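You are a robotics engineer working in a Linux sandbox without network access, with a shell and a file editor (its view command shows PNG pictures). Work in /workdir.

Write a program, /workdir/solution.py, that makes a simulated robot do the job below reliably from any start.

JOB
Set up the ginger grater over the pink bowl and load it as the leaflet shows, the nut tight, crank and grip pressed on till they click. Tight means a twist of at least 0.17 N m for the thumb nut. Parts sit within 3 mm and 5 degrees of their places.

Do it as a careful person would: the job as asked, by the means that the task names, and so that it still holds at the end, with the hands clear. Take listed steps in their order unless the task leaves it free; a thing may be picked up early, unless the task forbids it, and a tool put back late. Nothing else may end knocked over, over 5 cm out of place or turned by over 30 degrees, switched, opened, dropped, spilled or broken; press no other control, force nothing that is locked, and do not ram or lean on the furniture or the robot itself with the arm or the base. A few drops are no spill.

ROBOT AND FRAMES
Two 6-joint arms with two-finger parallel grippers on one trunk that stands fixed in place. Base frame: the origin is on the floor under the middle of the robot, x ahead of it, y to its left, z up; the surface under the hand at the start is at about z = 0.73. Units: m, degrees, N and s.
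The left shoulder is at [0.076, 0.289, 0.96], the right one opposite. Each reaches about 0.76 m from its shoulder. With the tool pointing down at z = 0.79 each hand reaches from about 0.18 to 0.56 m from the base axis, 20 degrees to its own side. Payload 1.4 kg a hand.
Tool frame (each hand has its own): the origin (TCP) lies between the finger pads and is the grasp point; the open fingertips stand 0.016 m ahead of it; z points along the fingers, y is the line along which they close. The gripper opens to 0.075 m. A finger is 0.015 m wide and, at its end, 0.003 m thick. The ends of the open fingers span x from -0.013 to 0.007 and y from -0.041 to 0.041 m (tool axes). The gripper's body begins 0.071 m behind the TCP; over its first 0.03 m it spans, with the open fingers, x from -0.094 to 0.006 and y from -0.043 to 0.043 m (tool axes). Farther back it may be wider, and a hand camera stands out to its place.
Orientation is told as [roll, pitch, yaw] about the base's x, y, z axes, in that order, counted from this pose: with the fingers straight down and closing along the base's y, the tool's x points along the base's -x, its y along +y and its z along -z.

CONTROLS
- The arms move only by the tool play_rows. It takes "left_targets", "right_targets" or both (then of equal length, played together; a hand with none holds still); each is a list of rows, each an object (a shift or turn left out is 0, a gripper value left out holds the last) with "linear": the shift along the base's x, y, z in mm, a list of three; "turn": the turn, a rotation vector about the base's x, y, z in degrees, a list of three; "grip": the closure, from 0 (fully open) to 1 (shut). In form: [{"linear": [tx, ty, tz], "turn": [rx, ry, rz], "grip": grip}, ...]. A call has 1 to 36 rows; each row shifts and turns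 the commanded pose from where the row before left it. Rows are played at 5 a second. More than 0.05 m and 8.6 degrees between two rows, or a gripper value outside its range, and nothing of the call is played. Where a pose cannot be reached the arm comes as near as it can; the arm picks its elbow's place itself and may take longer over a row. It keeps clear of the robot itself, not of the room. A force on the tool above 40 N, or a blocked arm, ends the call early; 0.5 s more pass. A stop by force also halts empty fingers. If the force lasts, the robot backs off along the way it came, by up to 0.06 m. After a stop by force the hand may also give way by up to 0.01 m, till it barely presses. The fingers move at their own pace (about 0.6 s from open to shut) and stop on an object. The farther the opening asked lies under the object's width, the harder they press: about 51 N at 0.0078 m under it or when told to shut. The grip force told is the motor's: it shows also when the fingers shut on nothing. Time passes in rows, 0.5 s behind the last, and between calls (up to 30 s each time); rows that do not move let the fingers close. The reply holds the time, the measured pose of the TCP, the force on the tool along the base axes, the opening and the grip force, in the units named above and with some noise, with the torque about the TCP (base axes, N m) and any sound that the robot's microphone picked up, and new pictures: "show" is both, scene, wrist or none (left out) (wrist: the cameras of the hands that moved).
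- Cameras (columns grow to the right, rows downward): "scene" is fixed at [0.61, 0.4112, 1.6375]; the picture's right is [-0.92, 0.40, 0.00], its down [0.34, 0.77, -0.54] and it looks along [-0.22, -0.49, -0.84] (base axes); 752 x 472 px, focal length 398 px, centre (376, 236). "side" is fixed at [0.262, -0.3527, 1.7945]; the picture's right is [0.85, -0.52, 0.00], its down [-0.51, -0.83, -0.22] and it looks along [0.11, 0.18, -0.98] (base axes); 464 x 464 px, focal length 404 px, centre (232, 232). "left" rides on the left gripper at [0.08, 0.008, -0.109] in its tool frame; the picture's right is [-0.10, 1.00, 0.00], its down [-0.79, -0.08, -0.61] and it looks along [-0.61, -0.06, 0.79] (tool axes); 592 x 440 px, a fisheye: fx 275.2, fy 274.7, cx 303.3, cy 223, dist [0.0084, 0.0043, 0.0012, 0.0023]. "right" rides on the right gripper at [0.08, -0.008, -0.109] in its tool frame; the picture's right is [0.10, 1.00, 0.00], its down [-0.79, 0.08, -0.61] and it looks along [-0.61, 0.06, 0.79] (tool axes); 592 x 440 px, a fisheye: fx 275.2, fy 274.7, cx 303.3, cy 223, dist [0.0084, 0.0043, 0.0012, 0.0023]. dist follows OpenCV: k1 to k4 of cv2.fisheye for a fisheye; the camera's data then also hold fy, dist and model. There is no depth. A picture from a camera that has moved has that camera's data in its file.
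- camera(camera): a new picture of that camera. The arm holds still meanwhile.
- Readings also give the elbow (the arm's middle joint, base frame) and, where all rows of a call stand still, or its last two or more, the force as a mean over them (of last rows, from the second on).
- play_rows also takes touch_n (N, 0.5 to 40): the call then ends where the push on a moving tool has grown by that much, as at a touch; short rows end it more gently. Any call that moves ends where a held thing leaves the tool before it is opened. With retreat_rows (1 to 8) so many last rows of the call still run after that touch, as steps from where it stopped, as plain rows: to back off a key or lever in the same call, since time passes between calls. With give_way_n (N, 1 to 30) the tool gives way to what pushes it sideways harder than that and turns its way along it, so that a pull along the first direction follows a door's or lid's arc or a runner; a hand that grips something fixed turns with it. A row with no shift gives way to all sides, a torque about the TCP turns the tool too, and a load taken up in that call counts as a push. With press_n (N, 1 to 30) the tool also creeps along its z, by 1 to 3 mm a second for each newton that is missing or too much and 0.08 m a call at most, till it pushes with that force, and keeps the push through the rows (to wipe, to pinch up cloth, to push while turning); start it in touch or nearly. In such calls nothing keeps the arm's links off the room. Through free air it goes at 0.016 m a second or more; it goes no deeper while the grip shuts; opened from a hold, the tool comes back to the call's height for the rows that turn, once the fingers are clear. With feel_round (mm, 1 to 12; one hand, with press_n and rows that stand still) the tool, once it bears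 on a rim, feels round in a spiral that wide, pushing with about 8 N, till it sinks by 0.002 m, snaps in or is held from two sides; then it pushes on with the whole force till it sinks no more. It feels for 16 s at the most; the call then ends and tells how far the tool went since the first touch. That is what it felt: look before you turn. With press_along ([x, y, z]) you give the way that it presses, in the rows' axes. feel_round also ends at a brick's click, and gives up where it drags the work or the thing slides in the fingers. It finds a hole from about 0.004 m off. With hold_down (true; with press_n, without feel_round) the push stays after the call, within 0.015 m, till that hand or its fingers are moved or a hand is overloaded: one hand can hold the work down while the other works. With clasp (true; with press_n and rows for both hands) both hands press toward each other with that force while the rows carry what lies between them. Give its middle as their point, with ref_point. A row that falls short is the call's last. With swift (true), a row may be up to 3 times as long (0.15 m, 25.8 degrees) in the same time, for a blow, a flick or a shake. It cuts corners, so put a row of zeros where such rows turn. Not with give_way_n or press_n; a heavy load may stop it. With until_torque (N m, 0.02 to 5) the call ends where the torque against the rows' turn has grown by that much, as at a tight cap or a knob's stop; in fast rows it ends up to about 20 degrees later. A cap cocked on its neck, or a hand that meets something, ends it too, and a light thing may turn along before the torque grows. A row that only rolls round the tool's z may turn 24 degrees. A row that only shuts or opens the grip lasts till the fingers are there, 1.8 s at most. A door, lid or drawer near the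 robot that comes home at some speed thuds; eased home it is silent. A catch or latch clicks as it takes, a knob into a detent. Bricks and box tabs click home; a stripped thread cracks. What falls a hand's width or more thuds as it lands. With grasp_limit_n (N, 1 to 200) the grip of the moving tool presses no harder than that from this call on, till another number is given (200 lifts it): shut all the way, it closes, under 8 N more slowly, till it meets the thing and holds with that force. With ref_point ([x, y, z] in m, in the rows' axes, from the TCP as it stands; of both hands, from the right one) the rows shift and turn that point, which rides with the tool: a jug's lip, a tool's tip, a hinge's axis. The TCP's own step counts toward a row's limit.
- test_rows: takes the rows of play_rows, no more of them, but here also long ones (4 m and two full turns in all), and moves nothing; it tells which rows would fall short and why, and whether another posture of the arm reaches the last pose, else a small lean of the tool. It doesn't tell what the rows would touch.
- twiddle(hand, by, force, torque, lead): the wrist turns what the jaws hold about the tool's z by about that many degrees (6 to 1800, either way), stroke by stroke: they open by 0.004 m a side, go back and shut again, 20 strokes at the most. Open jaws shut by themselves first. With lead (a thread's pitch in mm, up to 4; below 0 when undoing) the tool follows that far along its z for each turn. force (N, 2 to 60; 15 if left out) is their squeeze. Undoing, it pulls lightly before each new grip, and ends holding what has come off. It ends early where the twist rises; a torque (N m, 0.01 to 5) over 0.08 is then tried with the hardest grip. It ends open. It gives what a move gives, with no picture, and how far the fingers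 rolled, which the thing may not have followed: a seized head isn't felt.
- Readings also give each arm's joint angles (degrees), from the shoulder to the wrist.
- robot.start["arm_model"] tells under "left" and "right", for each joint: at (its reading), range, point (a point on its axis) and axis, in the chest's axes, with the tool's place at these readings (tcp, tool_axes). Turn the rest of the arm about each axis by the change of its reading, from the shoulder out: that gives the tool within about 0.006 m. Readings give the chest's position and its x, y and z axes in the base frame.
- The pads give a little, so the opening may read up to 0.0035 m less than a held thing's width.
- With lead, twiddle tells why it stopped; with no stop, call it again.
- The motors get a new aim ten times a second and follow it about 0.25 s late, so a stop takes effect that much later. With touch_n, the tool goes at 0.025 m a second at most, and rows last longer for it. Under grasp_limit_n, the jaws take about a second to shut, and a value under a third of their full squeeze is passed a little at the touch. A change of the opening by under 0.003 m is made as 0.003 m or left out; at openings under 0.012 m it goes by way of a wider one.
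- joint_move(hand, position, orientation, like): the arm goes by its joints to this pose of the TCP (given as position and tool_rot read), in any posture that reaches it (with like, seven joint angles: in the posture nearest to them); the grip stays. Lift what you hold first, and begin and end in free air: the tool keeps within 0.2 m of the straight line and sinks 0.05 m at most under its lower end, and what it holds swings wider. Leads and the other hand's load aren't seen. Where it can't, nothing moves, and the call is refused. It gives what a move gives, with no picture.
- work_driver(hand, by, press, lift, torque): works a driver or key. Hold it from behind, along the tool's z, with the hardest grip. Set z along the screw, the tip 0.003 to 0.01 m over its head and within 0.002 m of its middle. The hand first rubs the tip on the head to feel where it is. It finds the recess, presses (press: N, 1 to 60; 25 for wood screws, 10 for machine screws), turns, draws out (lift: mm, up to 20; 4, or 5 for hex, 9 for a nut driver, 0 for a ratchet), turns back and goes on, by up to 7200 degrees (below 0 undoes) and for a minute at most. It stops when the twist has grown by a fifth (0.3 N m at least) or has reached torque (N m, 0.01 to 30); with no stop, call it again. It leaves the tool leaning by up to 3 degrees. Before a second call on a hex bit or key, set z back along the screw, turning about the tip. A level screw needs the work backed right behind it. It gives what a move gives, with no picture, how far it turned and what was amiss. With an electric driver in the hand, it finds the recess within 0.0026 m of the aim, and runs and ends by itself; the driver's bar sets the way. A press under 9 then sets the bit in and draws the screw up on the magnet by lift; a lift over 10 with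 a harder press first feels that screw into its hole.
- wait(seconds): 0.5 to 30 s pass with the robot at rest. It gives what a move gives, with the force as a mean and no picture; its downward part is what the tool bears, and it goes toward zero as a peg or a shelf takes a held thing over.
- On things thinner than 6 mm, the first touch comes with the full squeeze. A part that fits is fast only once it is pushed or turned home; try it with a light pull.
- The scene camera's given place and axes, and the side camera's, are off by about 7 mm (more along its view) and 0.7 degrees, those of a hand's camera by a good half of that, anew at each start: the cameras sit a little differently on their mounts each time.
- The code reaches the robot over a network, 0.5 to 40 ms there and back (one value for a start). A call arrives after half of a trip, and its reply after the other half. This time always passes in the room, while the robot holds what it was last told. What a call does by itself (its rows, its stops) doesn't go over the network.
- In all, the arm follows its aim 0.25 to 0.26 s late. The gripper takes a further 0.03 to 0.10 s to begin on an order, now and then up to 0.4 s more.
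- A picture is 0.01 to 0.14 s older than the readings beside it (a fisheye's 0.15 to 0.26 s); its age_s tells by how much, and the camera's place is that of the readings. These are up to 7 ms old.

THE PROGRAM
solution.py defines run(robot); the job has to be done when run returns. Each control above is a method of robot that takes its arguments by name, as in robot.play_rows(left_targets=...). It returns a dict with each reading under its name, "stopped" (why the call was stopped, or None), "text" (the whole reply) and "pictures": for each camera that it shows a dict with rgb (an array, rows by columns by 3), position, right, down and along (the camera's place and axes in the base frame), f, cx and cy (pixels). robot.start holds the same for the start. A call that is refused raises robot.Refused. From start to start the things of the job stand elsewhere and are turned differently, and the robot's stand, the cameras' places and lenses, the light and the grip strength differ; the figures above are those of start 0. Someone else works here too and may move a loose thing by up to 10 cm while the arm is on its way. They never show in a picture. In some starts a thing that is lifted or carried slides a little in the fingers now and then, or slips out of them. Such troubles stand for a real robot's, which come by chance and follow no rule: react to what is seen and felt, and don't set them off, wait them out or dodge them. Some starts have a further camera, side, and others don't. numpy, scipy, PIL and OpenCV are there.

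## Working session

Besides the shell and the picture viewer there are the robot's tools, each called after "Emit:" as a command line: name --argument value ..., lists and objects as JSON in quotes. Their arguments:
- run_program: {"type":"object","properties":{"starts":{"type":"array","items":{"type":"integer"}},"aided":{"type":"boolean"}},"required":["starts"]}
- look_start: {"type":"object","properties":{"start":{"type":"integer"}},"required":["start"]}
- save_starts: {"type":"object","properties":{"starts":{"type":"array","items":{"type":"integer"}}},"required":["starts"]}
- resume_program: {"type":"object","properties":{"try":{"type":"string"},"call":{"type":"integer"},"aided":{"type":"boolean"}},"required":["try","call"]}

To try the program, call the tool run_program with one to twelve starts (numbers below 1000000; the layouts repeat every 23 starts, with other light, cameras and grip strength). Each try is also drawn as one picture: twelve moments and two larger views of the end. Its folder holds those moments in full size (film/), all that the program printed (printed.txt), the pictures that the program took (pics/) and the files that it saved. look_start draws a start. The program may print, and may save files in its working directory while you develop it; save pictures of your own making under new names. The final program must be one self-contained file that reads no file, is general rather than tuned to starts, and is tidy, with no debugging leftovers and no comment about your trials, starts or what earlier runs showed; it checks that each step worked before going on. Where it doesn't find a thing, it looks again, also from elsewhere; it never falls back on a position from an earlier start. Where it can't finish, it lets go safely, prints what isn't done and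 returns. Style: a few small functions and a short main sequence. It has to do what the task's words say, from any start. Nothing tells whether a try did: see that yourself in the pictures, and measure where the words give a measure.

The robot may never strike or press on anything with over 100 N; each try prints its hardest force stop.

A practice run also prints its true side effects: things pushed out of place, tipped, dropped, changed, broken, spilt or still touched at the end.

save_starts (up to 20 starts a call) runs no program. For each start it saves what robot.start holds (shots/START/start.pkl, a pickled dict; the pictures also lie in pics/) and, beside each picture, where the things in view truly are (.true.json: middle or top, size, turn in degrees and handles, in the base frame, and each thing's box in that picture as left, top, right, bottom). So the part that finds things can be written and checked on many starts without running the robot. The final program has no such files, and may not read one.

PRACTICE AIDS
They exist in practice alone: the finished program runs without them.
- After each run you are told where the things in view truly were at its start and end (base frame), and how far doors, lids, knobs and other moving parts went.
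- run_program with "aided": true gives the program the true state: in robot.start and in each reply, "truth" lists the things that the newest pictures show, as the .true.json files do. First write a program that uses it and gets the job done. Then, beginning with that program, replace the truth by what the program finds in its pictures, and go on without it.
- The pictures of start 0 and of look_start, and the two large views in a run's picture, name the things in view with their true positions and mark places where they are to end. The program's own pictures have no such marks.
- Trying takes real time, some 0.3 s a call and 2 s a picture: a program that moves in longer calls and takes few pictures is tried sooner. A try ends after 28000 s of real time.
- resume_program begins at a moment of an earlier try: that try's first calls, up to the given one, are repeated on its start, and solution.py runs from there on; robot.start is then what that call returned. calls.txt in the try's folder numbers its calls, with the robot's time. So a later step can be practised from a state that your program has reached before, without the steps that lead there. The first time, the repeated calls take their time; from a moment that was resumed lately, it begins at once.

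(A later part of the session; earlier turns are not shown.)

```bash
cd /workdir; cat src/77_nut.py src/78_crank.py src/80_job.py; cat dev/hooks.py dev/build.py dev/t_dbg.py dev/t_lay.py; cat L S
```

```text
# ---------------------------------------------------------------- the thumb nut

UPRIGHT = NUT.grasps[:, 2, 2] < -0.999


def free_arc(arm, seat, grasp):
    """The longest clockwise run of turns, from the nut's seat, that the hand can make round it."""
    angles = np.arange(0, -720, -5)
    joints = arm.joints_for(seat.pose @ turn("z", angles) @ grasp)
    free = (slack(joints) > 6) & (gap_to(obstacles(arm.world, seat.thing), *hand_balls(arm.links(joints)[-1], 31)) > 2)
    runs = [[angle for angle, _ in run] for good, run in itertools.groupby(zip(angles, free), lambda pair: pair[1]) if good]
    return max(runs, key=len, default=[0])


def twist(arm, axis, angle, push, stride=8):
    """Turns the tool clockwise round the z of a pose, and pushes down that z meanwhile. Tells the twist in N m that is left on it."""
    angles = np.linspace(0, -angle, 2 + int(abs(angle) / stride))
    goals = arm.joints_for(axis @ turn("z", angles) @ inv(axis) @ arm.pose)
    play({arm: goals + arm.strain(goals, -push * axis[:3, 2])})
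    return (arm.aim - arm.read)[5] * STIFFNESS[5] / 1000


def start_nut(arm, seat):
    """Sets the held nut on the stud and turns it till a light pull no longer lifts it."""
    for _ in range(4):
        arc = free_arc(arm, seat, inv(seat.thing.place))
        seat.fold = seat.fold @ turn("z", arc[0])
        travel(arm, arm.joints_for(seat.over(seat.depth + 16)))
        enter(arm, seat, seat.depth - 4)
        rest(arm.other)
        twist(arm, seat.pose, arc[0] - arc[-1], 4)
        drive({arm: arm.read})
        if slide(arm, seat.pose[:3, 2], 7, 2) < 4:
            return seat.thing.hang_on(seat.host)
        glide(arm, shift(z=10) @ arm.pose)
    raise Setback("the nut does not catch its thread")


def regrip_nut(arm, seat, angle, squeeze):
    drive({arm: arm.read})
    set_jaws(arm, 32)
    tool = seat.pose @ shift(z=1.5) @ turn("z", angle) @ NUT.grasps[UPRIGHT][0]
    twist(arm, seat.pose, wrap(yaw_of(arm.pose) - yaw_of(tool) + 90) - 90, 0)
    settle(arm, tool, 1.2, 3)
    set_jaws(arm, 0, squeeze)
    if arm.width < 20:
        raise Setback("the fingers missed the nut")


def tighten(arm, seat):
    """Runs the nut down with a grip that slips before the thread suffers, and then measures the twist."""
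    arc = free_arc(arm, seat, NUT.grasps[UPRIGHT][0])
    if not arm.busy:
        take_hold(arm, seat.thing, inv(seat.thing.pose) @ seat.pose @ shift(z=1.5) @ turn("z", arc[0]) @ NUT.grasps[UPRIGHT][0], 24.2)
    for stroke in range(2600 // max(arc[0] - arc[-1] - 8, 25)):
        regrip_nut(arm, seat, arc[0], 35)
        if stroke % 8 == 7:
            look(arm, seat.host)
        if twist(arm, seat.pose, arc[0] - arc[-1] - 7 * (stroke % 3), 0) > 0.17:
            regrip_nut(arm, seat, arc[0] - 8, 200)
            if any(twist(arm, seat.pose, 5, 0) > 0.38 for _ in range(12)):
                return
    raise Setback("the nut does not get tight")


def fit_nut(world):
    seat = Seat(world.nut, world.base, shift(60, -52.1, 22.4), 9.3, handicap=np.where(UPRIGHT, 0, np.inf))
    arm = seat.arm = max(world.arms, key=lambda arm: len(free_arc(arm, seat, NUT.grasps[UPRIGHT][0])))
    if not world.nut.fitted:
        start_nut(fetch(world.nut, seat.costs), seat)
    tighten(arm, seat)
    let_go(arm)
    confirm(seat)


# ---------------------------------------------------------------- the drum, the crank and its grip

DRUM_PLACE = shift(-2.8, 0, 52.3) @ turn("y", -90)
CRANK_PLACE = shift(z=-44.6) @ turn("x", 180) @ turn("z", -90)
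GRIP_PLACE = shift(56, 0, 14)


def fit_drum(world):
    """Slides the drum in, rolled as far as the arm's reach calls for."""
    seats = [Seat(world.drum, world.housing, DRUM_PLACE @ turn("z", -roll), 70, clear=38, mouth=-25, short=10, arm=world.left)
             for roll in (0, 9, 18, 27)]
    lifting = grasp_costs(world.left, world.drum, [world.drum.pose], LIFT)[0]
    fit_part(min(seats, key=lambda seat: (lifting + seat.costs(world.left)).min() + seats.index(seat) / 3))


def back_drum(world):
    """Takes hold of the drum with the left hand, and keeps it pushed into the housing."""
    arm, drum, way = world.left, world.drum, -world.drum.pose[:3, 2]
    take_hold(arm, drum, *best_grasp(arm, drum, DRUM, 28 * way))
    drive({arm: arm.read})
    slide(arm, way, 20, 6)
    drive({arm: arm.read + arm.strain(arm.read, 3 * way)})
    drum.put(world.housing, DRUM_PLACE @ turn("z", yaw_of(inv(DRUM_PLACE) @ drum.place)), spread(0.6, 0.6, 1.5, 1, 1, 3))
    world.housing.loosen(spread(0.7, 1))


def press_crank(arm, crank):
    """Presses the hub on with the fingertips, while the other hand pushes back, till it clicks."""
    world, way = arm.world, -crank.pose[:3, 2]
    touch, _ = best_grasp(arm, crank, HUB_PRESS, 25 * way)
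    set_jaws(arm, 0)
    travel(arm, arm.joints_for(crank.pose @ shift(z=35) @ touch))
    for height in (15, 0, -3):
        look(arm, world.housing, crank)
        glide(arm, crank.pose @ shift(z=height) @ touch)
    settle(arm, crank.pose @ shift(z=-3) @ touch)
    slide(arm, way, 15, 2)
    starts = {each: each.read for each in world.arms}
    for force in itertools.takewhile(lambda _: not world.clicked, range(5, 36, 3)):
        pushes = {arm: force * way, arm.other: -(force + 4) * way}
        drive({each: start + each.strain(start, pushes[each]) for each, start in starts.items()}, 0.1)
    drive({arm: starts[arm], arm.other: starts[arm.other] + arm.other.strain(starts[arm.other], -3 * way)}, 0.15)
    glide(arm, shift(*-40 * way) @ arm.pose)


def fit_crank(world):
    hub_hidden = np.where(CRANK.grasps[:, 0, 0] > 0, 20, 0)
    seat = Seat(world.crank, world.drum, CRANK_PLACE, 13.9, push=3, short=14, handicap=hub_hidden, arm=world.right)
    if not world.crank.fitted:
        later = Seat(world.grip, world.drum, CRANK_PLACE @ GRIP_PLACE, 16, short=8, arm=world.right)
        fetch(world.grip, later.costs, pick_up=False)
        fetch(world.crank, seat.costs)
        world.clicked = False
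    if not world.left.busy:
        back_drum(world)
    if not world.crank.fitted:
        insert(world.right, seat)
    if not world.clicked:
        press_crank(world.right, world.crank)
        confirm(seat)
    if not world.clicked:
        raise Setback("the crank does not click")


def fit_grip(world):
    """Slides the grip on its pin, and squeezes it home with the jaws across it and the crank."""
    arm, grip = world.right, world.grip
    seat = Seat(grip, world.crank, GRIP_PLACE, 16, push=3, short=8, arm=arm)
    if not grip.fitted:
        world.clicked = False
        fit_part(seat)
    if not world.clicked:
        take_hold(arm, grip, *best_grasp(arm, grip, GRIP_CLAMP))
        let_go(arm)
        confirm(seat)
    if not world.clicked:
        raise Setback("the grip does not click")


def crank_angle(world):
    """Finds how the drum is turned. Tells how far it has to go on clockwise till the crank hangs down."""
    arm, drum, crank = world.right, world.drum, world.crank
    point_camera(arm, crank.pose[:3, 3], [crank], crank.pose[:3, :2].T, 170)
    view = photograph(arm)
    observe(view, world.housing, world.column, world.base)
    group = [(t.shape, inv(crank.pose) @ t.pose) for t in (crank, world.grip) if t.fitted]
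    guesses = {angle: inv(view.camera.pose) @ drum.pose @ turn("z", angle) @ crank.place for angle in range(-180, 180, 6)}
    merits = {angle: fit(view, group, guess, spread(2, 2, 2, 1, 1, 2), guess).merit for angle, guess in guesses.items()}
    drum.put(world.housing, drum.place @ turn("z", max(merits, key=merits.get)), spread(0.5, 0.5, 1.5, 0.5, 0.5, 5))
    if observe(view, crank).score < SEEN:
        raise Setback("the crank is not seen on its shaft")
    return yaw_of(inv(crank.pose) @ turn("y", 90))


def hang_crank(world):
    """Turns the drum till the crank hangs straight down, and leaves it pushed home."""
    for stroke in range(7):
        if world.left.busy:
            let_go(world.left)
        angle = crank_angle(world)
        if stroke and abs(angle) < 2.5:
            return
        back_drum(world)
        twist(world.left, world.drum.pose, np.clip(angle, -30, 30), 4, 4)
    raise Setback("the crank does not hang straight down")


# ---------------------------------------------------------------- the job

def steps(w):
    """The steps in the leaflet's order, each a name, a function and its argument."""
    return [("finding the parts", survey, w),
            ("setting the base in reach", site_base, w),
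            ("bowl", fit_part, Seat(w.bowl, w.base, shift(-39, 0, 15.7), 3, push=2)),
            ("column", fit_part, Seat(w.column, w.base, shift(60, -11, 15.2), 15.8)),
            ("thumb nut", fit_nut, w),
            ("housing", fit_part, Seat(w.housing, w.column, shift(-5.5, 11, 52), 18)),
            ("drum", fit_drum, w),
            ("crank", fit_crank, w),
            ("grip", fit_grip, w),
            ("letting the crank hang", hang_crank, w),
            ("hopper", fit_part, Seat(w.hopper, w.housing, shift(-1.5, 0, 83.6), 13.4)),
            ("first ginger", fit_part, Seat(w.ginger, w.hopper, shift(13.5, 0, -7), 63, push=0, short=42)),
            ("second ginger", fit_part, Seat(w.second_ginger, w.hopper, shift(-13.5, 0, -7), 63, push=0, short=42)),
            ("pusher", fit_part, Seat(w.pusher, w.hopper, shift(z=29), 27, push=2))]


def free_hands(arms):
    """Puts down what the hands carry, and lets go of what they hold."""
    for arm in arms:
        with contextlib.suppress(Setback):
            if arm.held:
                put_aside(arm)
            elif arm.busy:
                let_go(arm)


def attempt(world, name, step, argument):
    """Tries a step a few times, and tells whether it worked. The drum stays held while the crank stands out sideways."""
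    for _ in range(5):
        try:
            step(argument)
            return True
        except (Setback, world.robot.Refused) as trouble:
            print(f"{name}: {trouble}")
            free_hands([world.right] if name in ("crank", "grip") and world.crank.fitted else world.arms)
    return False


def run(robot):
    world = World(robot)
    left = [name for name, *_ in itertools.dropwhile(lambda step: attempt(world, *step), steps(world))]
    free_hands(world.arms)
    for arm in world.arms:
        with contextlib.suppress(Setback):
            rest(arm)
    print("Not done: " + ", ".join(left) if left else "The grater is set up and loaded.")

# ================= dev hooks
import pickle as _pk, time as _tm, base64 as _b64, zlib as _zl, traceback as _tb
np.set_printoptions(precision=1,suppress=True,linewidth=200)
class _D: last=-99; moves=[]; n=0; k=0; depth=0; rec=[]; truth={}; f=None; world=None; snaps={}; t0=_tm.process_time()
def _s(a):
    if isinstance(a,Thing): return a.name
    if isinstance(a,Arm): return a.side
    if isinstance(a,(float,np.floating)): return f'{a:.2f}'
    if isinstance(a,np.ndarray): return str(to_step(a) if a.shape==(4,4) else a if a.size<9 else '..').replace('  ',' ').replace('  ',' ')
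    if isinstance(a,(list,tuple)): return '('+' '.join(map(_s,a))+')' if len(a)<7 else '..'
    return str(a) if isinstance(a,(str,int,bool,np.bool_,np.integer,type(None),Exception)) else '_'
def log(*a):
    _D.f.write(f'{_D.n:4d} '+' '*_D.depth+' '.join(map(_s,a))+'\n'); _D.f.flush()
class _Spy:
    def __init__(s,r): s.r=r; s.start=r.start; s.Refused=r.Refused; s.keep(r.start)
    def keep(s,r):
        for t in r.get('truth') or []: _D.truth[t['name']]=[u for u in r['truth'] if u['name']==t['name']]
        _D.now=r.get('truth') or []
    def __getattr__(s,k):
        def f(**kw):
            _D.n+=1; r=getattr(s.r,k)(**kw); s.keep(r); _D.k+=k=='camera'
            x=[l for l in r['text'].split('\n') if l and not l.startswith(('left_','right_','chest','t:','left joints','right joints'))]
            if k not in('camera','test_rows') and (x or r['stopped']) and (_D.n>_D.last+12 or 'reach' not in r['text']): _D.last=_D.n; log('!!',k,str(r['stopped']),' | '.join(x).replace('hand out of reach, approached as far as the arm can','').replace('(1 is at the shoulder)',''))
            return r
        return f
_o={}
def _trace(name,result=False):
    g=globals().get(name)
    if g is None: return
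    _o[name]=g
    def f(*a,**k):
        log('>',name,*a); _D.depth+=1
        try:
            r=g(*a,**k)
            if result: log('=',r)
            return r
        except Setback as e:
            if not hasattr(e,'told'): e.told=1; log('SETBACK',e)
            raise
        finally: _D.depth-=1
    globals()[name]=f
_NAMES=dict(base='grater base',bowl='catch bowl',column='grater column',housing='drum housing',drum='grating drum',hopper='feed hopper',ginger='ginger chunk',second_ginger='ginger chunk',pusher='pusher',nut='thumb nut',crank='grater crank',grip='crank grip',cradle='drum cradle',leaflet='leaflet')
def _shape_name(s,w): return 'FINGER' if s is FINGER else 'PALM' if s is PALM else next(t.name for t in w.things if t.shape is s)
_vi=View.__init__
def _vinit(s,*a): _vi(s,*a); s.k=_D.k
View.__init__=_vinit
_drive=drive
def drive(aims,*a,**k):
    b={x:(x.aim,x.read) for x in aims}; _drive(aims,*a,**k)
    for x in aims: _D.moves.append((_D.n,x.side,*b[x],x.aim,x.read,x.world.reply['t']))
_observe=observe
def observe(view,thing,*a,**k):
    w=thing.world; g=inv(view.camera.pose)@thing.pose; sl=thing.slopes_from(view.camera); S=sl@w.doubt@sl.T
    bl=[(_shape_name(s,w),p) for s,p in blockers_for(view.camera.pose,[thing],w.arms)]
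    r=_observe(view,thing,*a,**k); d=to_step(inv(g)@r.pose); cam=getattr(view.camera.parent,'side','scene')
    if not a: _D.rec.append(dict(n=_D.n,k=view.k,cam=cam,name=thing.name,guess=g,pose=r.pose,score=r.score,support=r.support,doubt=S,blockers=bl))
    e=[thing.middle-np.array(t['centre'])*1000 for t in _D.now if t['name']==_NAMES.get(thing.name)]
    log('grp' if a else 'see',cam[0],thing,r.score,int(r.support),'d',d,'sd',np.sqrt(abs(np.diag(S)))[:3].max(),*(['err',min(e,key=norm)] if e else []))
    return r
def true_pose(thing,t):
    mid=shift(*np.array(t['centre'])*1000); n=thing.name; R=thing.kind.rests[0].copy(); z=R[2,3]; R[:3,3]=0
    P=mid@turn('z',t['yaw']+dict(drum=180,grip=180).get(n,0))@R@shift(*-thing.shape.middle); P[2,3]=TABLE+z
    return P
def from_truth(w):
    for th in w.things:
        ts=_D.truth.get(_NAMES[th.name]); i=int(th.name=='second_ginger')
        if ts and len(ts)>i and not th.known: th.put(w,true_pose(th,ts[i]),spread(2,2,.3,.5,.5,3)); th.known=2.; th.lead=1.
def snap(w,tag):
    ix={id(f):i for i,f in enumerate(w.frames)}
    st=[{k:(ix.get(id(v),-1) if k=='parent' else v) for k,v in f.__dict__.items() if k=='parent' or isinstance(v,(np.ndarray,np.floating,float,bool,int,np.bool_))} for f in w.frames]
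    _D.snaps[tag]=(_D.n,_pk.dumps((st,w.doubt,{k:v for k,v in w.__dict__.items() if isinstance(v,np.ndarray) and k!='doubt'}))); log('SNAP',tag,'cpu',_tm.process_time()-_D.t0,'t',w.reply['t'])
def restore(w,blob):
    st,w.doubt,more=_pk.loads(_zl.decompress(_b64.b64decode(blob))); w.__dict__.update(more)
    for f,d in zip(w.frames,st):
        f.__dict__.update(d); f.parent=w if d['parent']<0 else w.frames[d['parent']]
    for a in w.arms: a.lens=photograph(a)
def harness(body):
    def run(robot):
        _D.f=open('log.txt','w'); _D.n=_RESUME[0] if _RESUME else 0
        try: body(_Spy(robot))
        except Exception as e: log('CRASH',e if isinstance(e,Setback) else _tb.format_exc()); print('CRASH',repr(e)[:200])
        finally: log('END cpu',_tm.process_time()-_D.t0); _pk.dump((_D.rec,_D.snaps,_D.moves,_D.k),open('rec.pkl','wb'))
    return run
for _n in 'take_hold pick let_go fetch bring enter insert travel set_jaws confirm frame_mouth inspect find scan set_down press_crank clamp_grip lower_crank'.split(): _trace(_n)
_slide=slide
def slide(arm,way,length,push,*a,**k):
    r=_slide(arm,way,length,push,*a,**k); log('slid',r,'of',length,'F',wrench(arm)[:3]@way); return r
_miss=Seat.miss.fget
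def _lmiss(s):
    m=_miss(s)
    if getattr(_D,'mn',0)!=_D.n: log('miss',m)
    _D.mn=_D.n; return m
Seat.miss=property(_lmiss)
def wrench(a):
    T=links(a.side,a.read)[-1]; J=np.kron(np.eye(2),T[:3,:3])@joint_slopes(a.side,a.read); J[:3]=np.degrees(J[:3])
    return np.linalg.solve(J.T,STIFFNESS*(a.aim-a.read))/np.repeat([1,100],3)
def begin(robot):
    w=World(robot)
    if _RESUME: restore(w,_RESUME[1]); return w
    survey(w); log(*[f'{t.name[:4]} {t.known:.1f}/{t.lead:.2f}' for t in w.loose]); snap(w,'begin'); return w
"""build.py [dev main] [run snap]"""
import glob,sys,pickle,base64,zlib
src=''.join(open(f).read() for f in sorted(glob.glob('/workdir/src/[0-9]*.py')))
if len(sys.argv)>1:
    res=None
    if len(sys.argv)>2:
        d=glob.glob(f'/workdir/runs/{sys.argv[2]}')[0]; n,b=pickle.load(open(d+'/rec.pkl','rb'))[1][sys.argv[3]]
        res=(n,base64.b64encode(zlib.compress(b)).decode()); print('resume',d,'call',n)
    src+=f'\n_RESUME={res!r}\n'+open('/workdir/dev/hooks.py').read()+open(f'/workdir/dev/{sys.argv[1]}.py').read()
open('/workdir/solution.py','w').write(src.rstrip()+'\n'); compile(src,'s','exec')
exec(open("/workdir/dev/t_plan.py").read().split("if __name__")[0])
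import zlib,base64
def state(run,tag,n=None):
    d=glob.glob(f'../runs/{run}')[0]; R_=pickle.load(open(d+'/rec.pkl','rb')); w=world(int(d.split('start')[1])%23)
    globals()['photograph']=lambda a:a.lens
    restore(w,base64.b64encode(zlib.compress(R_[1][tag][1])))
    for m in R_[2] if n else []:
        if m[0]<=n: a=getattr(w,m[1]); a.aim,a.read=m[4],m[5]; a.correct(0)
    return w,R_
def why(a,th,tool,width):
    w=a.world; j=a.joints_for(tool); c,r=arm_balls(a,j,width); out=[]
    for nm,pl in [('trunk',(TRUNK,EYE))]+[(t.name,(t.shape,t.pose)) for t in w.things if t is not th and t.known]:
        g=gap_to([pl],c[:,None],r); 
        if g.min()<8: out.append((nm,round(float(g.min()),1),at(inv(tool),c[g.argmin()]).round().tolist()))
    print(j.round(),'slack',slack(j).round(1),out,'fence',fence_gap(w,c,r).round())
exec(open('t_dbg.py').read())
def draw(w,i,extra=(),S=.27):
    im=np.full((200,330,3),255,np.uint8); f=lambda p:np.c_[165-p[:,1]*S,222-p[:,0]*S].astype(np.int32)
    cv2.polylines(im,[cv2.convexHull(f(w.table))],True,(200,200,200))
    for t in layouts.truth(i):
        if t['name'] not in _NAMES.values() or t['name']=='leaflet':
            cv2.fillPoly(im,[f(at(on_table(*np.array(t['centre'][:2])*1000,t['yaw']),np.array([(1,1,0),(1,-1,0),(-1,-1,0),(-1,1,0)])*t['size']*500))],(255,200,150))
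    for t in w.things:
        cv2.polylines(im,[cv2.convexHull(f(at(t.pose,t.shape.corners)))],True,(0,140,0) if t is w.cradle else (0,0,200))
        if t not in (w.base,w.cradle): cv2.putText(im,t.name[:3],tuple(f(t.middle[None]+(0,30,0))[0].tolist()),0,.33,(0,0,0))
    for P,c in [(w.base.pose,(0,0,200))]+[(P,(255,0,0)) for P in extra]:
        cv2.polylines(im,[cv2.convexHull(f(at(P,BASE.shape.corners)))],True,c)
        for q in f(at(P,[(60,30,0),(60,-52,0)])): cv2.circle(im,tuple(q.tolist()),2,c,-1)
    cv2.drawMarker(im,tuple(f(np.array([(380,50)]))[0].tolist()),(0,0,0),0,6)
    cv2.putText(im,str(i),(2,14),0,.5,(0,0,0)); im[0]=0; im[:,0]=0; return im
def full(i):
    w=world(i); w.cradle.put(w,w.drum.pose@inv(DRUM.rests[0])@shift(-9),spread(0)); w.cradle.known=1.; w.table=np.vstack([at(t.pose,t.shape.corners)[:,:2] for t in w.things if t.known]); return w
if __name__=='__main__': sheet([draw(full(i),i) for i in range(23)],4)
#!/bin/bash
# L run [from [to]] : compact log
awk -v a=${2:-0} -v b=${3:-99999} '!($1+0>0) || ($1>=a && $1<=b)' /workdir/runs/$1*/log.txt | grep -v "${X:-> travel\|set_jaws\|> bring\|> take_hold\|> insert}" | sed 's/  */ /g; s/\[ /[/g; s/ \]/]/g' | cut -c1-${C:-150}
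#!/bin/bash
X='> travel\|set_jaws\|> bring\|> take_hold\|> insert\|see \|grp \|> scan\|> find\|> frame_m\|> confirm'"${Y:+\\|$Y}" /workdir/L "$@"
```

```bash
cd /workdir; cat src/70_find.py; sed -n 1,40p dev/t_plan.py; cat dev/layouts.py dev/load.py dev/sub.py
```

```text
# ---------------------------------------------------------------- finding things

def patches(view):
    """The tint and the convex outline of each coloured patch that stands mostly free of others, largest first."""
    found, coloured = [], cv2.dilate(view.tints[[RED, PINK]].max(0), np.ones((3, 3)))
    for tint, levels in ((RED, (0.5, 2)), (PINK, (0.7,)), (TAN, (0.5, 1.2, 2.2)), (GLASS, (0.5, 1.1)), (DARK, (0.9, 1.3, 1.6))):
        for level in levels:
            mask = view.tints[tint] > level + (tint == DARK) * coloured
            mask = cv2.morphologyEx(mask.astype(np.uint8), cv2.MORPH_OPEN, np.ones((3, 3)))
            mask = cv2.morphologyEx(mask, cv2.MORPH_CLOSE, np.ones((9, 9) if tint in (DARK, GLASS) else (1, 1)))
            for edge in cv2.findContours(mask, cv2.RETR_EXTERNAL, cv2.CHAIN_APPROX_NONE)[0]:
                outline = cv2.convexHull(edge)[:, 0].astype(np.float32)
                area, centre = cv2.contourArea(outline), centre_of(outline)
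                if area < 40 or any(t == tint and abs(a / area - 1) < 0.2 and norm(c - centre) < 4 for a, c, t, _ in found):
                    continue
                if tint in (RED, PINK) or (sample(coloured, edge + 3 * unit(edge - centre)) > 0.5).mean() < 0.25:
                    found.append((area, centre, tint, outline))
    return [patch[2:] for patch in sorted(found, key=lambda patch: -patch[0])]


def centre_of(outline):
    moments = cv2.moments(outline)
    return np.array([moments["m10"], moments["m01"]], np.float32) / (moments["m00"] + 1e-9)


def likeness(view, shape, pose, outline):
    """How much an outline has in common with that of the shape's tinted part, middle on middle."""
    own = cv2.convexHull(view.project(at(pose, shape.patch)).astype(np.float32))[:, 0]
    common = cv2.intersectConvexConvex(own - centre_of(own), outline - centre_of(outline))[0]
    return common / (cv2.contourArea(own) + cv2.contourArea(outline) - common)


def lay_on_ray(eye, ray, stance, point):
    """The pose on the table in which a point of a thing in the given stance lies on a camera's ray."""
    point, ray = at(stance, point), eye[:3, :3] @ ray
    return shift(*eye[:3, 3] + ray * (TABLE + point[2] - eye[2, 3]) / min(ray[2], -0.1) - point) @ stance


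def sightings(view, outline, kind):
    """Ways to read a patch as a thing of some kind: how well it fits, the pose on the table, the pose in the camera's frame."""
    eye, shape = view.camera.pose, kind.shape
    ray, middle = view.rays(centre_of(outline)), (shape.patch.max(0) + shape.patch.min(0)) / 2
    yaws = range(0, 360 // len(kind.folds) if kind.rests[0, 2, 2] > 0.9 else 360, 15)
    poses = [(lay_on_ray(eye, ray, turn("z", yaw) @ rest, middle), rest) for yaw in yaws for rest in kind.rests]
    spot = poses[0][0][:3, 3]
    if spot[0] < 100 or unit(spot - eye[:3, 3])[2] > -0.45 or min(norm(spot - shoulder) for shoulder in SHOULDER.values()) > 820:
        return
    alike = np.array([likeness(view, shape, inv(eye) @ pose, outline) for pose, _ in poses])
    for pose, rest in [poses[i] for i in np.argsort(-alike)[:10] if alike[i] > max(0.5, alike.max() - 0.2)]:
        matrix = carry(inv(pose) @ shift(*at(pose, middle)))
        found = fit(view, [(shape, EYE)], inv(eye) @ pose, matrix @ spread(5, 5, 5, 2, 2, 10) @ matrix.T, inv(eye) @ pose, 8)
        quality = found.merit * likeness(view, shape, found.pose, outline) ** 0.5 * found.support / (found.support + 6)
        stance = turn("z", yaw_of(eye @ found.pose @ inv(rest))) @ rest
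        yield quality, kind, lay_on_ray(eye, unit(at(found.pose, shape.middle)), stance, shape.middle), found.pose


def turned_alike(kind, pose, other):
    return np.trace(inv(pose) @ other @ kind.folds, axis1=1, axis2=2).max() > 3.8


def lay_down(thing, pose, doubt=30):
    thing.put(thing.world, pose, spread(0))
    thing.loosen(spread(doubt, doubt, 0.3, 0.5, 0.5, doubt / 2))


def lose(thing):
    """Takes a thing to lie somewhere under where it was last."""
    lay_down(thing, on_table(*thing.pose[:2, 3]) @ thing.kind.rests[0])
    thing.known, thing.lead = 0.01, 0.0


def take_in(view, found):
    """Takes in the readings of one patch, best first. What more pictures show, and show better, overrules the rest."""
    world, (quality, kind, pose, _) = view.camera.world, found[0]
    spot = at(pose, kind.shape.middle)
    world.sighted.append((quality, view.number, kind, spot))
    backing = sorted(s[:2] for s in world.sighted if s[2] is kind and norm(s[3] - spot) < 35)
    evidence = sum({number: quality for quality, number in backing}.values())
    apart = {t: norm(t.middle - spot) for t in world.things if t.known}
    rivals = [t for t in apart if apart[t] < (40 if t.kind is kind else 22) and t is not world.cradle]
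    thing = min((t for t in world.loose if t.kind is kind), key=lambda t: apart[t] - 99 if t in rivals else t.known)
    if thing not in rivals:
        if any(t.known > evidence or t not in world.loose for t in [thing, *rivals]):
            return
        for rival in rivals:
            rival.known = 0.0
        lay_down(thing, pose)
        thing.lead = 0.0
    for_it, against = ([s for s in found if s[1] is kind and turned_alike(kind, s[2], thing.pose) == alike] + [(0.3,)]
                       for alike in (True, False))
    thing.lead += for_it[0][0] - against[0][0]
    if thing.lead < 0:
        thing.lead, for_it = -thing.lead, against
        lay_down(thing, for_it[0][2])
    if len(for_it) > 1:
        thing.known = max(thing.known, evidence)
        observe(view, thing, start=for_it[0][3])


def scan(view):
    """Takes in every loose thing that a picture shows."""
    world = view.camera.world
    for tint, outline in patches(view):
        kinds = dict.fromkeys(t.kind for t in world.loose if t.shape.tint == tint)
        found = [sighting for kind in kinds for sighting in sightings(view, outline, kind) if sighting[0] > 0.35]
        if found:
            take_in(view, sorted(found, key=lambda sighting: -sighting[0]))


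def inspect(thing):
    """Looks at a loose thing from near by, and forgets it if it is not seen."""
    world, spot, known = thing.world, thing.middle, thing.known
    arm = min(world.arms, key=lambda arm: (arm.busy, norm(spot - SHOULDER[arm.side])))
    rest(arm.other)
    point_camera(arm, spot, [thing], unit(world.chance.normal(EYE[:2, :3], 0.5)), 150 + norm(thing.shape.half))
    view, thing.known = photograph(arm), 0.01
    world.sighted = [s for s in world.sighted if norm(s[3] - spot) > 35]
    scan(view)
    if thing.known < 0.5:
        found = observe(view, thing)
        thing.known = 0.6 * (found.score > 0.65 and found.support > 18)
    if thing.known and norm(thing.middle - spot) < 35:
        thing.known += known


def overviews(world):
    """Takes the two cameras over the table in turn, three times in slightly different ways."""
    for offset in (0, 12, -12):
        for arm, outward in ((world.left, 1), (world.right, -1)):
            for bearing, reach, rise, tilt in ((0, 330, 60, 18), (35, 320, 60, 12), (0, 240, -20, -15), (-35, 300, 60, 12)):
                tool = shift(*SHOULDER[arm.side]) @ turn("z", bearing * outward + offset) @ shift(reach, 0, rise)
                with contextlib.suppress(Setback):
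                    rest(arm.other)
                    travel(arm, arm.joints_for(tool @ turn("y", 180 - tilt - offset / 2)).clip(LOWEST + 3, HIGHEST - 3))
                    yield photograph(arm)


def find(*things):
    """Looks round till the things are known, and which way round they lie."""
    views, looks = overviews(things[0].world), dict.fromkeys(things, 0)
    for count in itertools.count():
        while unsure := [t for t in things if t.known and (t.known < 1 or t.lead < 0.12) and looks[t] < 4]:
            if count < 8 and len(things) > 1:
                break
            looks[unsure[0]] += 1
            with contextlib.suppress(Setback):
                inspect(unsure[0])
        missing = [t.name for t in things if t.known < 1]
        if not missing and not unsure:
            return
        if not (view := next(views, None)):
            raise Setback("not found: " + ", ".join(missing))
        scan(view)


def locate(thing):
    """Makes sure of a loose thing before it is picked up."""
    if thing.known:
        inspect(thing)
    find(thing)


def survey(world):
    for arm in world.arms:
        rest(arm)
        calibrate_camera(arm)
    find(*world.loose)
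    world.cradle.put(world.drum, inv(DRUM.rests[0]) @ shift(-9), spread(0))
    world.cradle.hang_on(world)
    world.cradle.known = 1.0
    world.table = np.vstack([at(t.pose, t.shape.corners)[:, :2] for t in world.things])


from load import *
import layouts
_RESUME=None
exec(open('hooks.py').read()); _D.f=open('/dev/null','w')
class R: Refused=Exception
def world(i):
    r=R(); r.start=pickle.load(open(f'../shots/{i}/start.pkl','rb')); r.start['truth']=layouts.truth(i); _D.truth={}
    w=World(_Spy(r)); from_truth(w)
    for a in w.arms: a.lens=View(r.start['pictures'][a.side],a.camera)
    return w
if __name__=='__main__':
    w=world(14)
    for t in w.things:
        if len(t.kind.grasps):
            t0=time.time(); c=[grasp_costs(a,t,[t.pose],(0,0,35)) for a in w.arms]
            print(t.name,len(t.kind.skin),sound_grasps(t.kind).reshape(-1,36).sum(1),[(np.isfinite(x).sum(),x.min().round(1)) for x in c],round(time.time()-t0,2))
    t0=time.time(); j=viewpoint(w.left,w.column.middle,[w.column],[(0,0,1)]); print(j,time.time()-t0); print(route(w.left,j),time.time()-t0)
    # truth conventions
    P=pics('005*')
    for name,i in (('crank',14),('grip',22),('drum',38)):
        p=P[i]; w=world(6); a=getattr(w,p['cam']); w.reply=p['read']; [b.follow() for b in w.arms]; th=getattr(w,name); v=View(p,a.camera)
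        for k,rest_ in enumerate(th.kind.rests):
          for yaw in (0,90,180,270):
            t=tru(p,_NAMES[name]); Rr=rest_.copy(); Rr[:3,3]=0
            g=inv(a.camera.pose)@shift(*np.array(t['centre'])*1000)@turn('z',t['yaw']+yaw)@Rr@shift(*-th.shape.middle); t0=time.time()
            print(name,k,yaw,round(best_fit(v,th.shape,g,spread(8,4),[]).score,2),round(time.time()-t0,2))
import json,glob,cv2,numpy as np,pickle
def truth(i):
    d={}
    for f in sorted(glob.glob(f'/workdir/shots/{i}/pics/*.true.json')):
        for t in json.load(open(f))['things']:
            d[(t['name'],tuple(t['centre']))]=t
    return list(d.values())
if __name__=='__main__':
    ims=[]
    for i in range(24):
        S=230; im=np.full((200,330,3),255,np.uint8)
        f=lambda x,y:(int(160-y*S),int(215-x*S))
        T=truth(i)
        for t in T:
            c=t['centre']; s=t['size']; a=np.radians(t['yaw'])
            if t['name']=='grating drum': s=[.117,.057]
            pts=[f(c[0]+np.cos(a)*u*s[0]/2-np.sin(a)*v*s[1]/2,c[1]+np.sin(a)*u*s[0]/2+np.cos(a)*v*s[1]/2) for u,v in((1,1),(1,-1),(-1,-1),(-1,1))]
            cv2.polylines(im,[np.array(pts)],True,(0,0,200))
            if 'base' in t['name'] or 'hous' in t['name']: cv2.line(im,pts[0],pts[1],(255,0,0),2)
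            cv2.putText(im,t['name'].split()[-1][:3],f(c[0],c[1]+.03),0,0.33,(0,0,0))
        for y in(.3,-.3): cv2.circle(im,f(.06,y),int(.55*S),(0,200,0))
        cv2.putText(im,str(i),(2,14),0,.5,(0,0,0)); im[0]=0; im[:,0]=0
        ims.append(im)
        s=pickle.load(open(f'/workdir/shots/{i}/start.pkl','rb'))
        print(i,len(T),s['left_position'],s['right_position'],s['chest position'][2],[(t['name'],t['centre'],t['yaw']) for t in T if t['name'].split()[-1] not in 'bowl column housing drum hopper chunk pusher nut crank grip cradle'.split()],{(t['name'][-5:],t['tilt']) for t in T if t['tilt']})
    cv2.imwrite('/workdir/v/a.png',np.vstack([np.hstack(ims[i:i+4]) for i in range(0,24,4)]))
import glob,pickle,sys,time,os,json
if os.path.exists('/workdir/v/a.png'): os.remove('/workdir/v/a.png')
_src=''.join(open(f).read() for f in sorted(glob.glob('/workdir/src/[0-8]*.py')))
open('/tmp/_lib.py','w').write(_src)
exec(compile(_src,'/tmp/_lib.py','exec'))
np.set_printoptions(precision=2,suppress=True,linewidth=170)
def sheet(ims,w,f='/workdir/v/a.png'):
    ims=list(ims)
    while len(ims)%w: ims.append(np.zeros_like(ims[0]))
    cv2.imwrite(f,np.vstack([np.hstack(ims[i:i+w]) for i in range(0,len(ims),w)]))
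def overlay(view,items,n=500,pad=8,gamma=.7,roi=None,blockers=(),text=''):
    px=[visible_lines(view,g,p,blockers)[1] for g,p in items]
    a=np.vstack(px) if roi is None else roi
    if len(a)==0: a=np.array([[0,0],[591,439.]])
    c=(a.min(0)+a.max(0))/2; s=(a.max(0)-a.min(0)).max()+2*pad; k=n/s
    M=np.array([[-k,0,n/2+k*c[0]],[0,-k,n/2+k*c[1]]])
    im=cv2.warpAffine(view.rgb,M,(n,n),flags=cv2.INTER_CUBIC).astype(np.float32)
    im=np.ascontiguousarray((np.clip(im/max(np.percentile(im,99.5),1),0,1)**gamma*255).astype(np.uint8)[...,::-1])
    for q,col in zip(px,[(0,255,0),(255,255,0),(255,0,0),(0,255,255)]*5):
        for u in q@M[:,:2].T+M[:,2]: cv2.circle(im,(int(u[0]*16),int(u[1]*16)),14,col,-1,cv2.LINE_AA,4)
    cv2.putText(im,text,(3,14),0,.45,(255,60,0),1,cv2.LINE_AA)
    return im
def pics(run): return pickle.load(open(glob.glob(f'/workdir/runs/{run}/pics.pkl')[0],'rb'))
def tru(p,name):
    t=[t for t in p['truth'] if name in t['name']]
    return t[-1] if t else None
import glob
def sub(f,a,b):
    f=glob.glob(f'/workdir/src/{f}*')[0] if f[0].isdigit() else '/workdir/dev/'+f
    s=open(f).read(); assert s.count(a)==1,(f,s.count(a),a); open(f,'w').write(s.replace(a,b))
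def redef(f,name,code):
    import re
    f=glob.glob(f'/workdir/src/{f}*')[0]; s=open(f).read()
    m=re.search(r'^(def|class) '+name+r'\b.*?\n\n\n',s,re.S|re.M); assert m,name
    open(f,'w').write(s[:m.start()]+(code.strip('\n')+'\n\n\n' if code.strip() else '')+s[m.end():])
```

```bash
cd /workdir/dev; python3 - <<'E'
from sub import *
sub('hooks.py',"for _n in 'take_hold pick let_go fetch bring enter insert travel set_jaws confirm frame_mouth inspect find scan set_down press_crank clamp_grip lower_crank'.split(): _trace(_n)",
"for _n in 'take_hold pick let_go fetch enter insert travel set_jaws confirm frame_mouth inspect find scan set_down press_crank drag clear_away put_aside start_nut tighten back_drum lose'.split(): _trace(_n)\nfor _n in 'twist crank_angle'.split(): _trace(_n,True)")
s=open('hooks.py').read()
s=s[:s.index('def begin(robot)')]
open('hooks.py','w').write(s)
open('m.py','w').write('''
_pd=plan_drags
def plan_drags(w):
    r=_pd(w); log('plan',w.base.pose[:2,3],yaw_of(w.base.pose),*[(p,round(s[-1].real),round(s[-1].imag),round(np.angle(h[-1],deg=True))) for p,s,h in r[0]],r[1]); return r
_attempt,_steps=attempt,steps
_STOP=None
def attempt(w,name,step,arg):
    log('STEP',name); ok=_attempt(w,name,step,arg)
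    if step is survey: log(*[f'{t.name[:4]} {t.known:.1f}/{t.lead:.2f}' for t in w.loose])
    if ok: snap(w,str([s[0] for s in _steps(w)].index(name)))
    return ok and name!=_STOP
def steps(w):
    _D.world=w
    if _RESUME: restore(w,_RESUME[1])
    return _steps(w)[_RESUME[2]+1 if _RESUME else 0:]
run=harness(run)
''')
sub('build.py',"res=(n,base64.b64encode(zlib.compress(b)).decode())","res=(n,base64.b64encode(zlib.compress(b)).decode(),int(sys.argv[3]))")
E
cat > fake.py <<'E'
"""Offline: an ideal robot and ideal sight, to test the planning on all layouts."""
exec(open('t_lay.py').read().split("if __name__")[0])
exec(open('m.py').read().split('_attempt,_steps')[0])
G=globals()
def _play(paths,**o):
    for a,p in paths.items():
        assert np.isfinite(p).all()
        a.aim=p[-1]; a.read=np.clip(p[-1],LOWEST-1,HIGHEST+1); a.correct(0); _D.n+=1
        if slack(p[-1])<-1: log('LIMIT',a,p[-1])
def _jaws(a,width,squeeze=200): a.width=float(min(width,75)) if width else a.want; _D.n+=1
def _take(a,th,g,width): a.want=width; _th(a,th,g,width)
_th=take_hold
def _inspect(th):
    w,spot=th.world,th.middle
    arm=min(w.arms,key=lambda arm:(arm.busy,norm(spot-SHOULDER[arm.side]))); rest(arm.other)
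    point_camera(arm,spot,[th],unit(w.chance.normal(EYE[:2,:3],0.5)),150+norm(th.shape.half)); th.known=3.; th.lead=1.
def _slide2(a,way,length,push,stride=4):
    if (length,push)==(30,1): length=14
    if (length,push) in((7,2),(15,2)): return 0.
    if (length,push)==(20,6): length=1
    if push and a.held and length>4 and push!=1: length-=4*(push!=2)
    drive({a:a.joints_for(shift(*way*length)@a.pose)}); return length
def _haul(a,moves,way):
    for m in moves[-1:]: drive({a:a.joints_for(shift(*m)@a.pose)})
def _twist(a,axis,angle,push,stride=8):
    _o['twist'](a,axis,angle,0,stride); _D.tw=getattr(_D,'tw',0)+max(angle,0); return 1. if _D.tw>300 else 0.
_pc=press_crank
def _press(a,c): a.want=0; a.world.clicked=True; _pc(a,c)
_bg=best_grasp
def _best(a,th,kind,*p):
    if kind is GRIP_CLAMP: a.world.clicked=True
    return _bg(a,th,kind,*p)
def _angle(w):
    point_camera(w.right,w.crank.pose[:3,3],[w.crank],w.crank.pose[:3,:2].T,170)
    a=yaw_of(inv(w.crank.pose)@turn('y',90)); w.drum.place=w.drum.place@turn('z',-a); _D.ca=getattr(_D,'ca',0)+1
    return (28,-28,0)[(_D.ca-1)%3]
def _survey(w):
    for a in w.arms: rest(a)
G.update(play=_play,set_jaws=_jaws,take_hold=_take,inspect=_inspect,slide=_slide2,haul=_haul,twist=_twist,press_crank=_press,best_grasp=_best,crank_angle=_angle,survey=_survey,look=lambda *a:True)
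def one(i,seed=0):
    w=full(i); w.chance=np.random.default_rng(seed); _D.f=open(f'/tmp/fake{i}.txt','w'); _D.n=0; _D.tw=0; _D.ca=0; _D.depth=0; t0=time.time(); out=[]
    for name,step,arg in steps(w):
        log('STEP',name)
        for k in range(3):
            try: step(arg); break
            except Setback as e:
                out.append(f'{name}: {e}'); free_hands([w.right] if name in ("crank","grip") and w.crank.fitted else w.arms)
        else: out.append('FAILED'); break
    L=open(f'/tmp/fake{i}.txt').read()
    print(i,'calls',_D.n,'drags',L.count('> drag'),'downs',L.count('> set_down'),'lim',L.count('LIMIT'),'site',w.base.pose[:2,3].round(),yaw_of(w.base.pose).round(),f'{time.time()-t0:.0f}s',list(dict.fromkeys(out)),flush=True)
    return w
if __name__=='__main__':
    for i in map(int,sys.argv[1:]): one(i,int(os.environ.get('SEED',0)))
E
cat > F <<'E'
#!/bin/bash
cd /workdir/dev; export OMP_NUM_THREADS=1 OPENBLAS_NUM_THREADS=1
echo ${@:-$(seq 0 22)} | xargs -n1 -P2 python3 fake.py 2>&1 | sort -n | cut -c1-260
E
chmod +x F; time ./F 14 1
```

```text
                                    ~~~^^^^^^^^^^^^^^^^^^^^^^^^^^^^^^^^^
                                    ~~~^^^^^^^^^^^^^^^^^^^^^^^^^^^^^^^^^
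                ~~~~~~~~~~~~~~~~~~~~~^^^^^^^^^^^^^^^^^^^^^^^^^^^^^^^^^^^^^^^^^^^^^^^^^^^^^^^^^^^^^^^^^^^^^^^^^^^^^^^^^^^
                ~~~~~~~~~~~~~~~~~~~~~^^^^^^^^^^^^^^^^^^^^^^^^^^^^^^^^^^^^^^^^^^^^^^^^^^^^^^^^^^^^^^^^^^^^^^^^^^^^^^^^^^^
         ~~~~^^^^^
         ~~~~^^^^^
    drive({arm: joints}, 0.7 if arm.held else 1, still=1)
    drive({arm: joints}, 0.7 if arm.held else 1, still=1)
    for i in map(int,sys.argv[1:]): one(i,int(os.environ.get('SEED',0)))
    for i in map(int,sys.argv[1:]): one(i,int(os.environ.get('SEED',0)))
    note(world, world.robot.play_rows(**{arm.side + "_targets": rows[arm][first:first + 36] for arm in rows}, **options))
    note(world, world.robot.play_rows(**{arm.side + "_targets": rows[arm][first:first + 36] for arm in rows}, **options))
    play({arm: arm.aim + np.outer(shares, aim - arm.aim) for arm, aim in aims.items()})
    play({arm: arm.aim + np.outer(shares, aim - arm.aim) for arm, aim in aims.items()})
    rest(arm)
    rest(arm)
    travel(arm, joints)
    travel(arm, joints)
    try: step(arg); break
    try: step(arg); break
    ~~~~^^^^^
    ~~~~^^^^^
    ~~~~^^^^^^^^^^^^^^^^^^^^^^^^^^^^^^^^^^^^^^^^^^^^^^^^^^^^^^^^^^^^^^^^^^^^^^^^^^^^^^^
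    ~~~~^^^^^^^^^^^^^^^^^^^^^^^^^^^^^^^^^^^^^^^^^^^^^^^^^^^^^^^^^^^^^^^^^^^^^^^^^^^^^^^
    ~~~~~^^^^^^^^^^^^^^^^^^^^^^^^^^^^^^^^^^^^^^^^^^^^^^^^
    ~~~~~^^^^^^^^^^^^^^^^^^^^^^^^^^^^^^^^^^^^^^^^^^^^^^^^
    ~~~~~~^^^^^^^^^^^^^
    ~~~~~~^^^^^^^^^^^^^
  File "/tmp/_lib.py", line 1234, in survey
  File "/tmp/_lib.py", line 1234, in survey
  File "/tmp/_lib.py", line 752, in play
  File "/tmp/_lib.py", line 752, in play
  File "/tmp/_lib.py", line 765, in drive
  File "/tmp/_lib.py", line 765, in drive
  File "/tmp/_lib.py", line 931, in travel
  File "/tmp/_lib.py", line 931, in travel
  File "/tmp/_lib.py", line 940, in rest
  File "/tmp/_lib.py", line 940, in rest
  File "/workdir/dev/fake.py", line 45, in one
  File "/workdir/dev/fake.py", line 45, in one
  File "/workdir/dev/fake.py", line 53, in <module>
  File "/workdir/dev/fake.py", line 53, in <module>
  File "<string>", line 22, in f
  File "<string>", line 22, in f
AttributeError: 'R' object has no attribute 'play_rows'
AttributeError: 'R' object has no attribute 'play_rows'
Traceback (most recent call last):
Traceback (most recent call last):
real	0m0.796s
user	0m1.156s
sys	0m0.275s
```

```bash
cd /workdir/dev; sed -i '1s/.*/exec(open("\/workdir\/dev\/load.py").read())/' t_plan.py
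sed -i 's#| sort -n | cut -c1-260#| grep -v "^ *[~^]*$" | tail -30 | cut -c1-260#' F;  sed -i "s#^if os.path.exists('/workdir/v/a.png'): os.remove('/workdir/v/a.png')#os.system('rm -f /workdir/v/a.png')#" load.py; time ./F 14 1
```

```text
1 calls 448 drags 2 downs 2 lim 0 site [371.  33.] -100.0 17s []
14 calls 429 drags 1 downs 2 lim 0 site [370.  35.] -101.0 20s []
real	0m21.011s
user	0m37.115s
sys	0m1.411s
```

```bash
cd /workdir/dev; time ./F
```

```text
0 calls 9 drags 0 downs 0 lim 0 site [462. -10.] 8.0 6s ['setting the base in reach: no grasp suits the housing', 'FAILED']
1 calls 448 drags 2 downs 2 lim 0 site [371.  33.] -100.0 18s []
2 calls 452 drags 4 downs 1 lim 0 site [374. -32.] -110.0 19s []
4 calls 441 drags 2 downs 2 lim 1 site [370.  18.] -111.0 20s []
3 calls 532 drags 3 downs 6 lim 1 site [450. -57.] -122.0 30s []
6 calls 425 drags 2 downs 1 lim 0 site [370.  24.] -97.0 14s []
5 calls 446 drags 1 downs 2 lim 1 site [442.  66.] -97.0 18s []
8 calls 8 drags 0 downs 0 lim 0 site [ 587. -201.] 44.0 8s ['setting the base in reach: no grasp suits the housing', 'FAILED']
7 calls 409 drags 2 downs 0 lim 1 site [440.  13.] -104.0 16s []
9 calls 13 drags 0 downs 0 lim 0 site [479.  54.] 15.0 6s ['setting the base in reach: no grasp suits the housing', 'FAILED']
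10 calls 145 drags 2 downs 0 lim 0 site [418. -21.] -109.0 8s ['housing: no grasp suits the housing', 'FAILED']
11 calls 461 drags 3 downs 2 lim 0 site [446.  50.] -95.0 24s []
12 calls 394 drags 1 downs 0 lim 1 site [356. -80.] -116.0 16s []
14 calls 429 drags 1 downs 2 lim 0 site [370.  35.] -101.0 19s []
13 calls 496 drags 3 downs 4 lim 0 site [388. -40.] -102.0 24s []
15 calls 168 drags 1 downs 1 lim 0 site [425.  12.] -109.0 9s ['drum: no grasp suits the drum', 'FAILED']
16 calls 228 drags 3 downs 1 lim 0 site [412. -24.] -100.0 14s ['crank: no grasp suits the crank', 'FAILED']
17 calls 203 drags 4 downs 2 lim 0 site [387.  56.] -93.0 23s ['housing: no grasp suits the housing', 'FAILED']
18 calls 489 drags 3 downs 4 lim 1 site [415.   7.] -118.0 28s []
19 calls 494 drags 3 downs 4 lim 1 site [409. -17.] -109.0 25s []
20 calls 177 drags 1 downs 0 lim 0 site [433. -23.] -114.0 18s ['crank: no grasp suits the grip', 'FAILED']
21 calls 201 drags 1 downs 1 lim 0 site [453.  51.] -112.0 12s ['crank: no grasp suits the crank', 'FAILED']
22 calls 460 drags 3 downs 2 lim 2 site [452. -29.] -114.0 22s []
real	3m35.698s
user	6m32.125s
sys	0m16.206s
```

```bash
cd /workdir/dev; python3 t_lay.py; grep -h LIMIT /tmp/fake*.txt | head -12; cat > t_why.py <<'E'
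exec(open('t_lay.py').read().split("if __name")[0])
for i,n in ((0,'housing'),(8,'housing'),(9,'housing'),(10,'housing'),(17,'housing'),(15,'drum'),(16,'crank'),(21,'crank'),(20,'grip')):
    w=full(i); t=getattr(w,n); c=[grasp_costs(a,t,[t.pose],LIFT)[0] for a in w.arms]
    print(i,n,t.middle.round(),yaw_of(t.pose).round(),[(int(np.isfinite(x).sum()),x.min().round(1)) for x in c],'spots',len(free_spots(t)))
E
python3 t_why.py; python3 t_lay.py
```

```text
 288  LIMIT left [-28.9 69.1 44.8 87.2 -52.7 -93.1]
 384  LIMIT left [-16.7 69.3 42.5 87.2 -47.6 -73. ]
 370  LIMIT left [-18.9 72.6 38.5 87.2 -50.9 -87.8]
 312 LIMIT left [-23. 79.5 26.8 89.5 -51.2 -86.5]
 315  LIMIT left [-19.1 83.4 22.8 87. -50. -80.5]
 401 LIMIT left [-26.3 86.3 13.8 100.2 -50. -80.8]
 335  LIMIT left [-16.2 59.5 65.1 87.2 -48.8 -82.7]
 342  LIMIT left [ -6.8 62.9 57.8 87.2 -50.9 -87.8]
 305  LIMIT left [-13.9 75.4 32.8 87.2 -51. -87.8]
0 housing [ 602. -198.  778.] -95.0 [(0, np.float64(inf)), (0, np.float64(inf))] spots 31
8 housing [ 402. -359.  778.] 102.0 [(0, np.float64(inf)), (32, np.float64(0.6))] spots 38
9 housing [ 507. -124.  778.] 38.0 [(0, np.float64(inf)), (14, np.float64(0.7))] spots 63
10 housing [ 618. -141.  778.] 103.0 [(0, np.float64(inf)), (0, np.float64(inf))] spots 126
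17 housing [ 655. -125.  778.] -84.0 [(0, np.float64(inf)), (0, np.float64(inf))] spots 118
15 drum [740. 228. 764.] -144.0 [(0, np.float64(inf)), (0, np.float64(inf))] spots 2
16 crank [ 586. -595.  741.] -78.0 [(0, np.float64(inf)), (0, np.float64(inf))] spots 80
21 crank [ 641. -295.  741.] 63.0 [(0, np.float64(inf)), (0, np.float64(inf))] spots 112
20 grip [ 674. -348.  742.] 154.0 [(0, np.float64(inf)), (0, np.float64(inf))] spots 125
```

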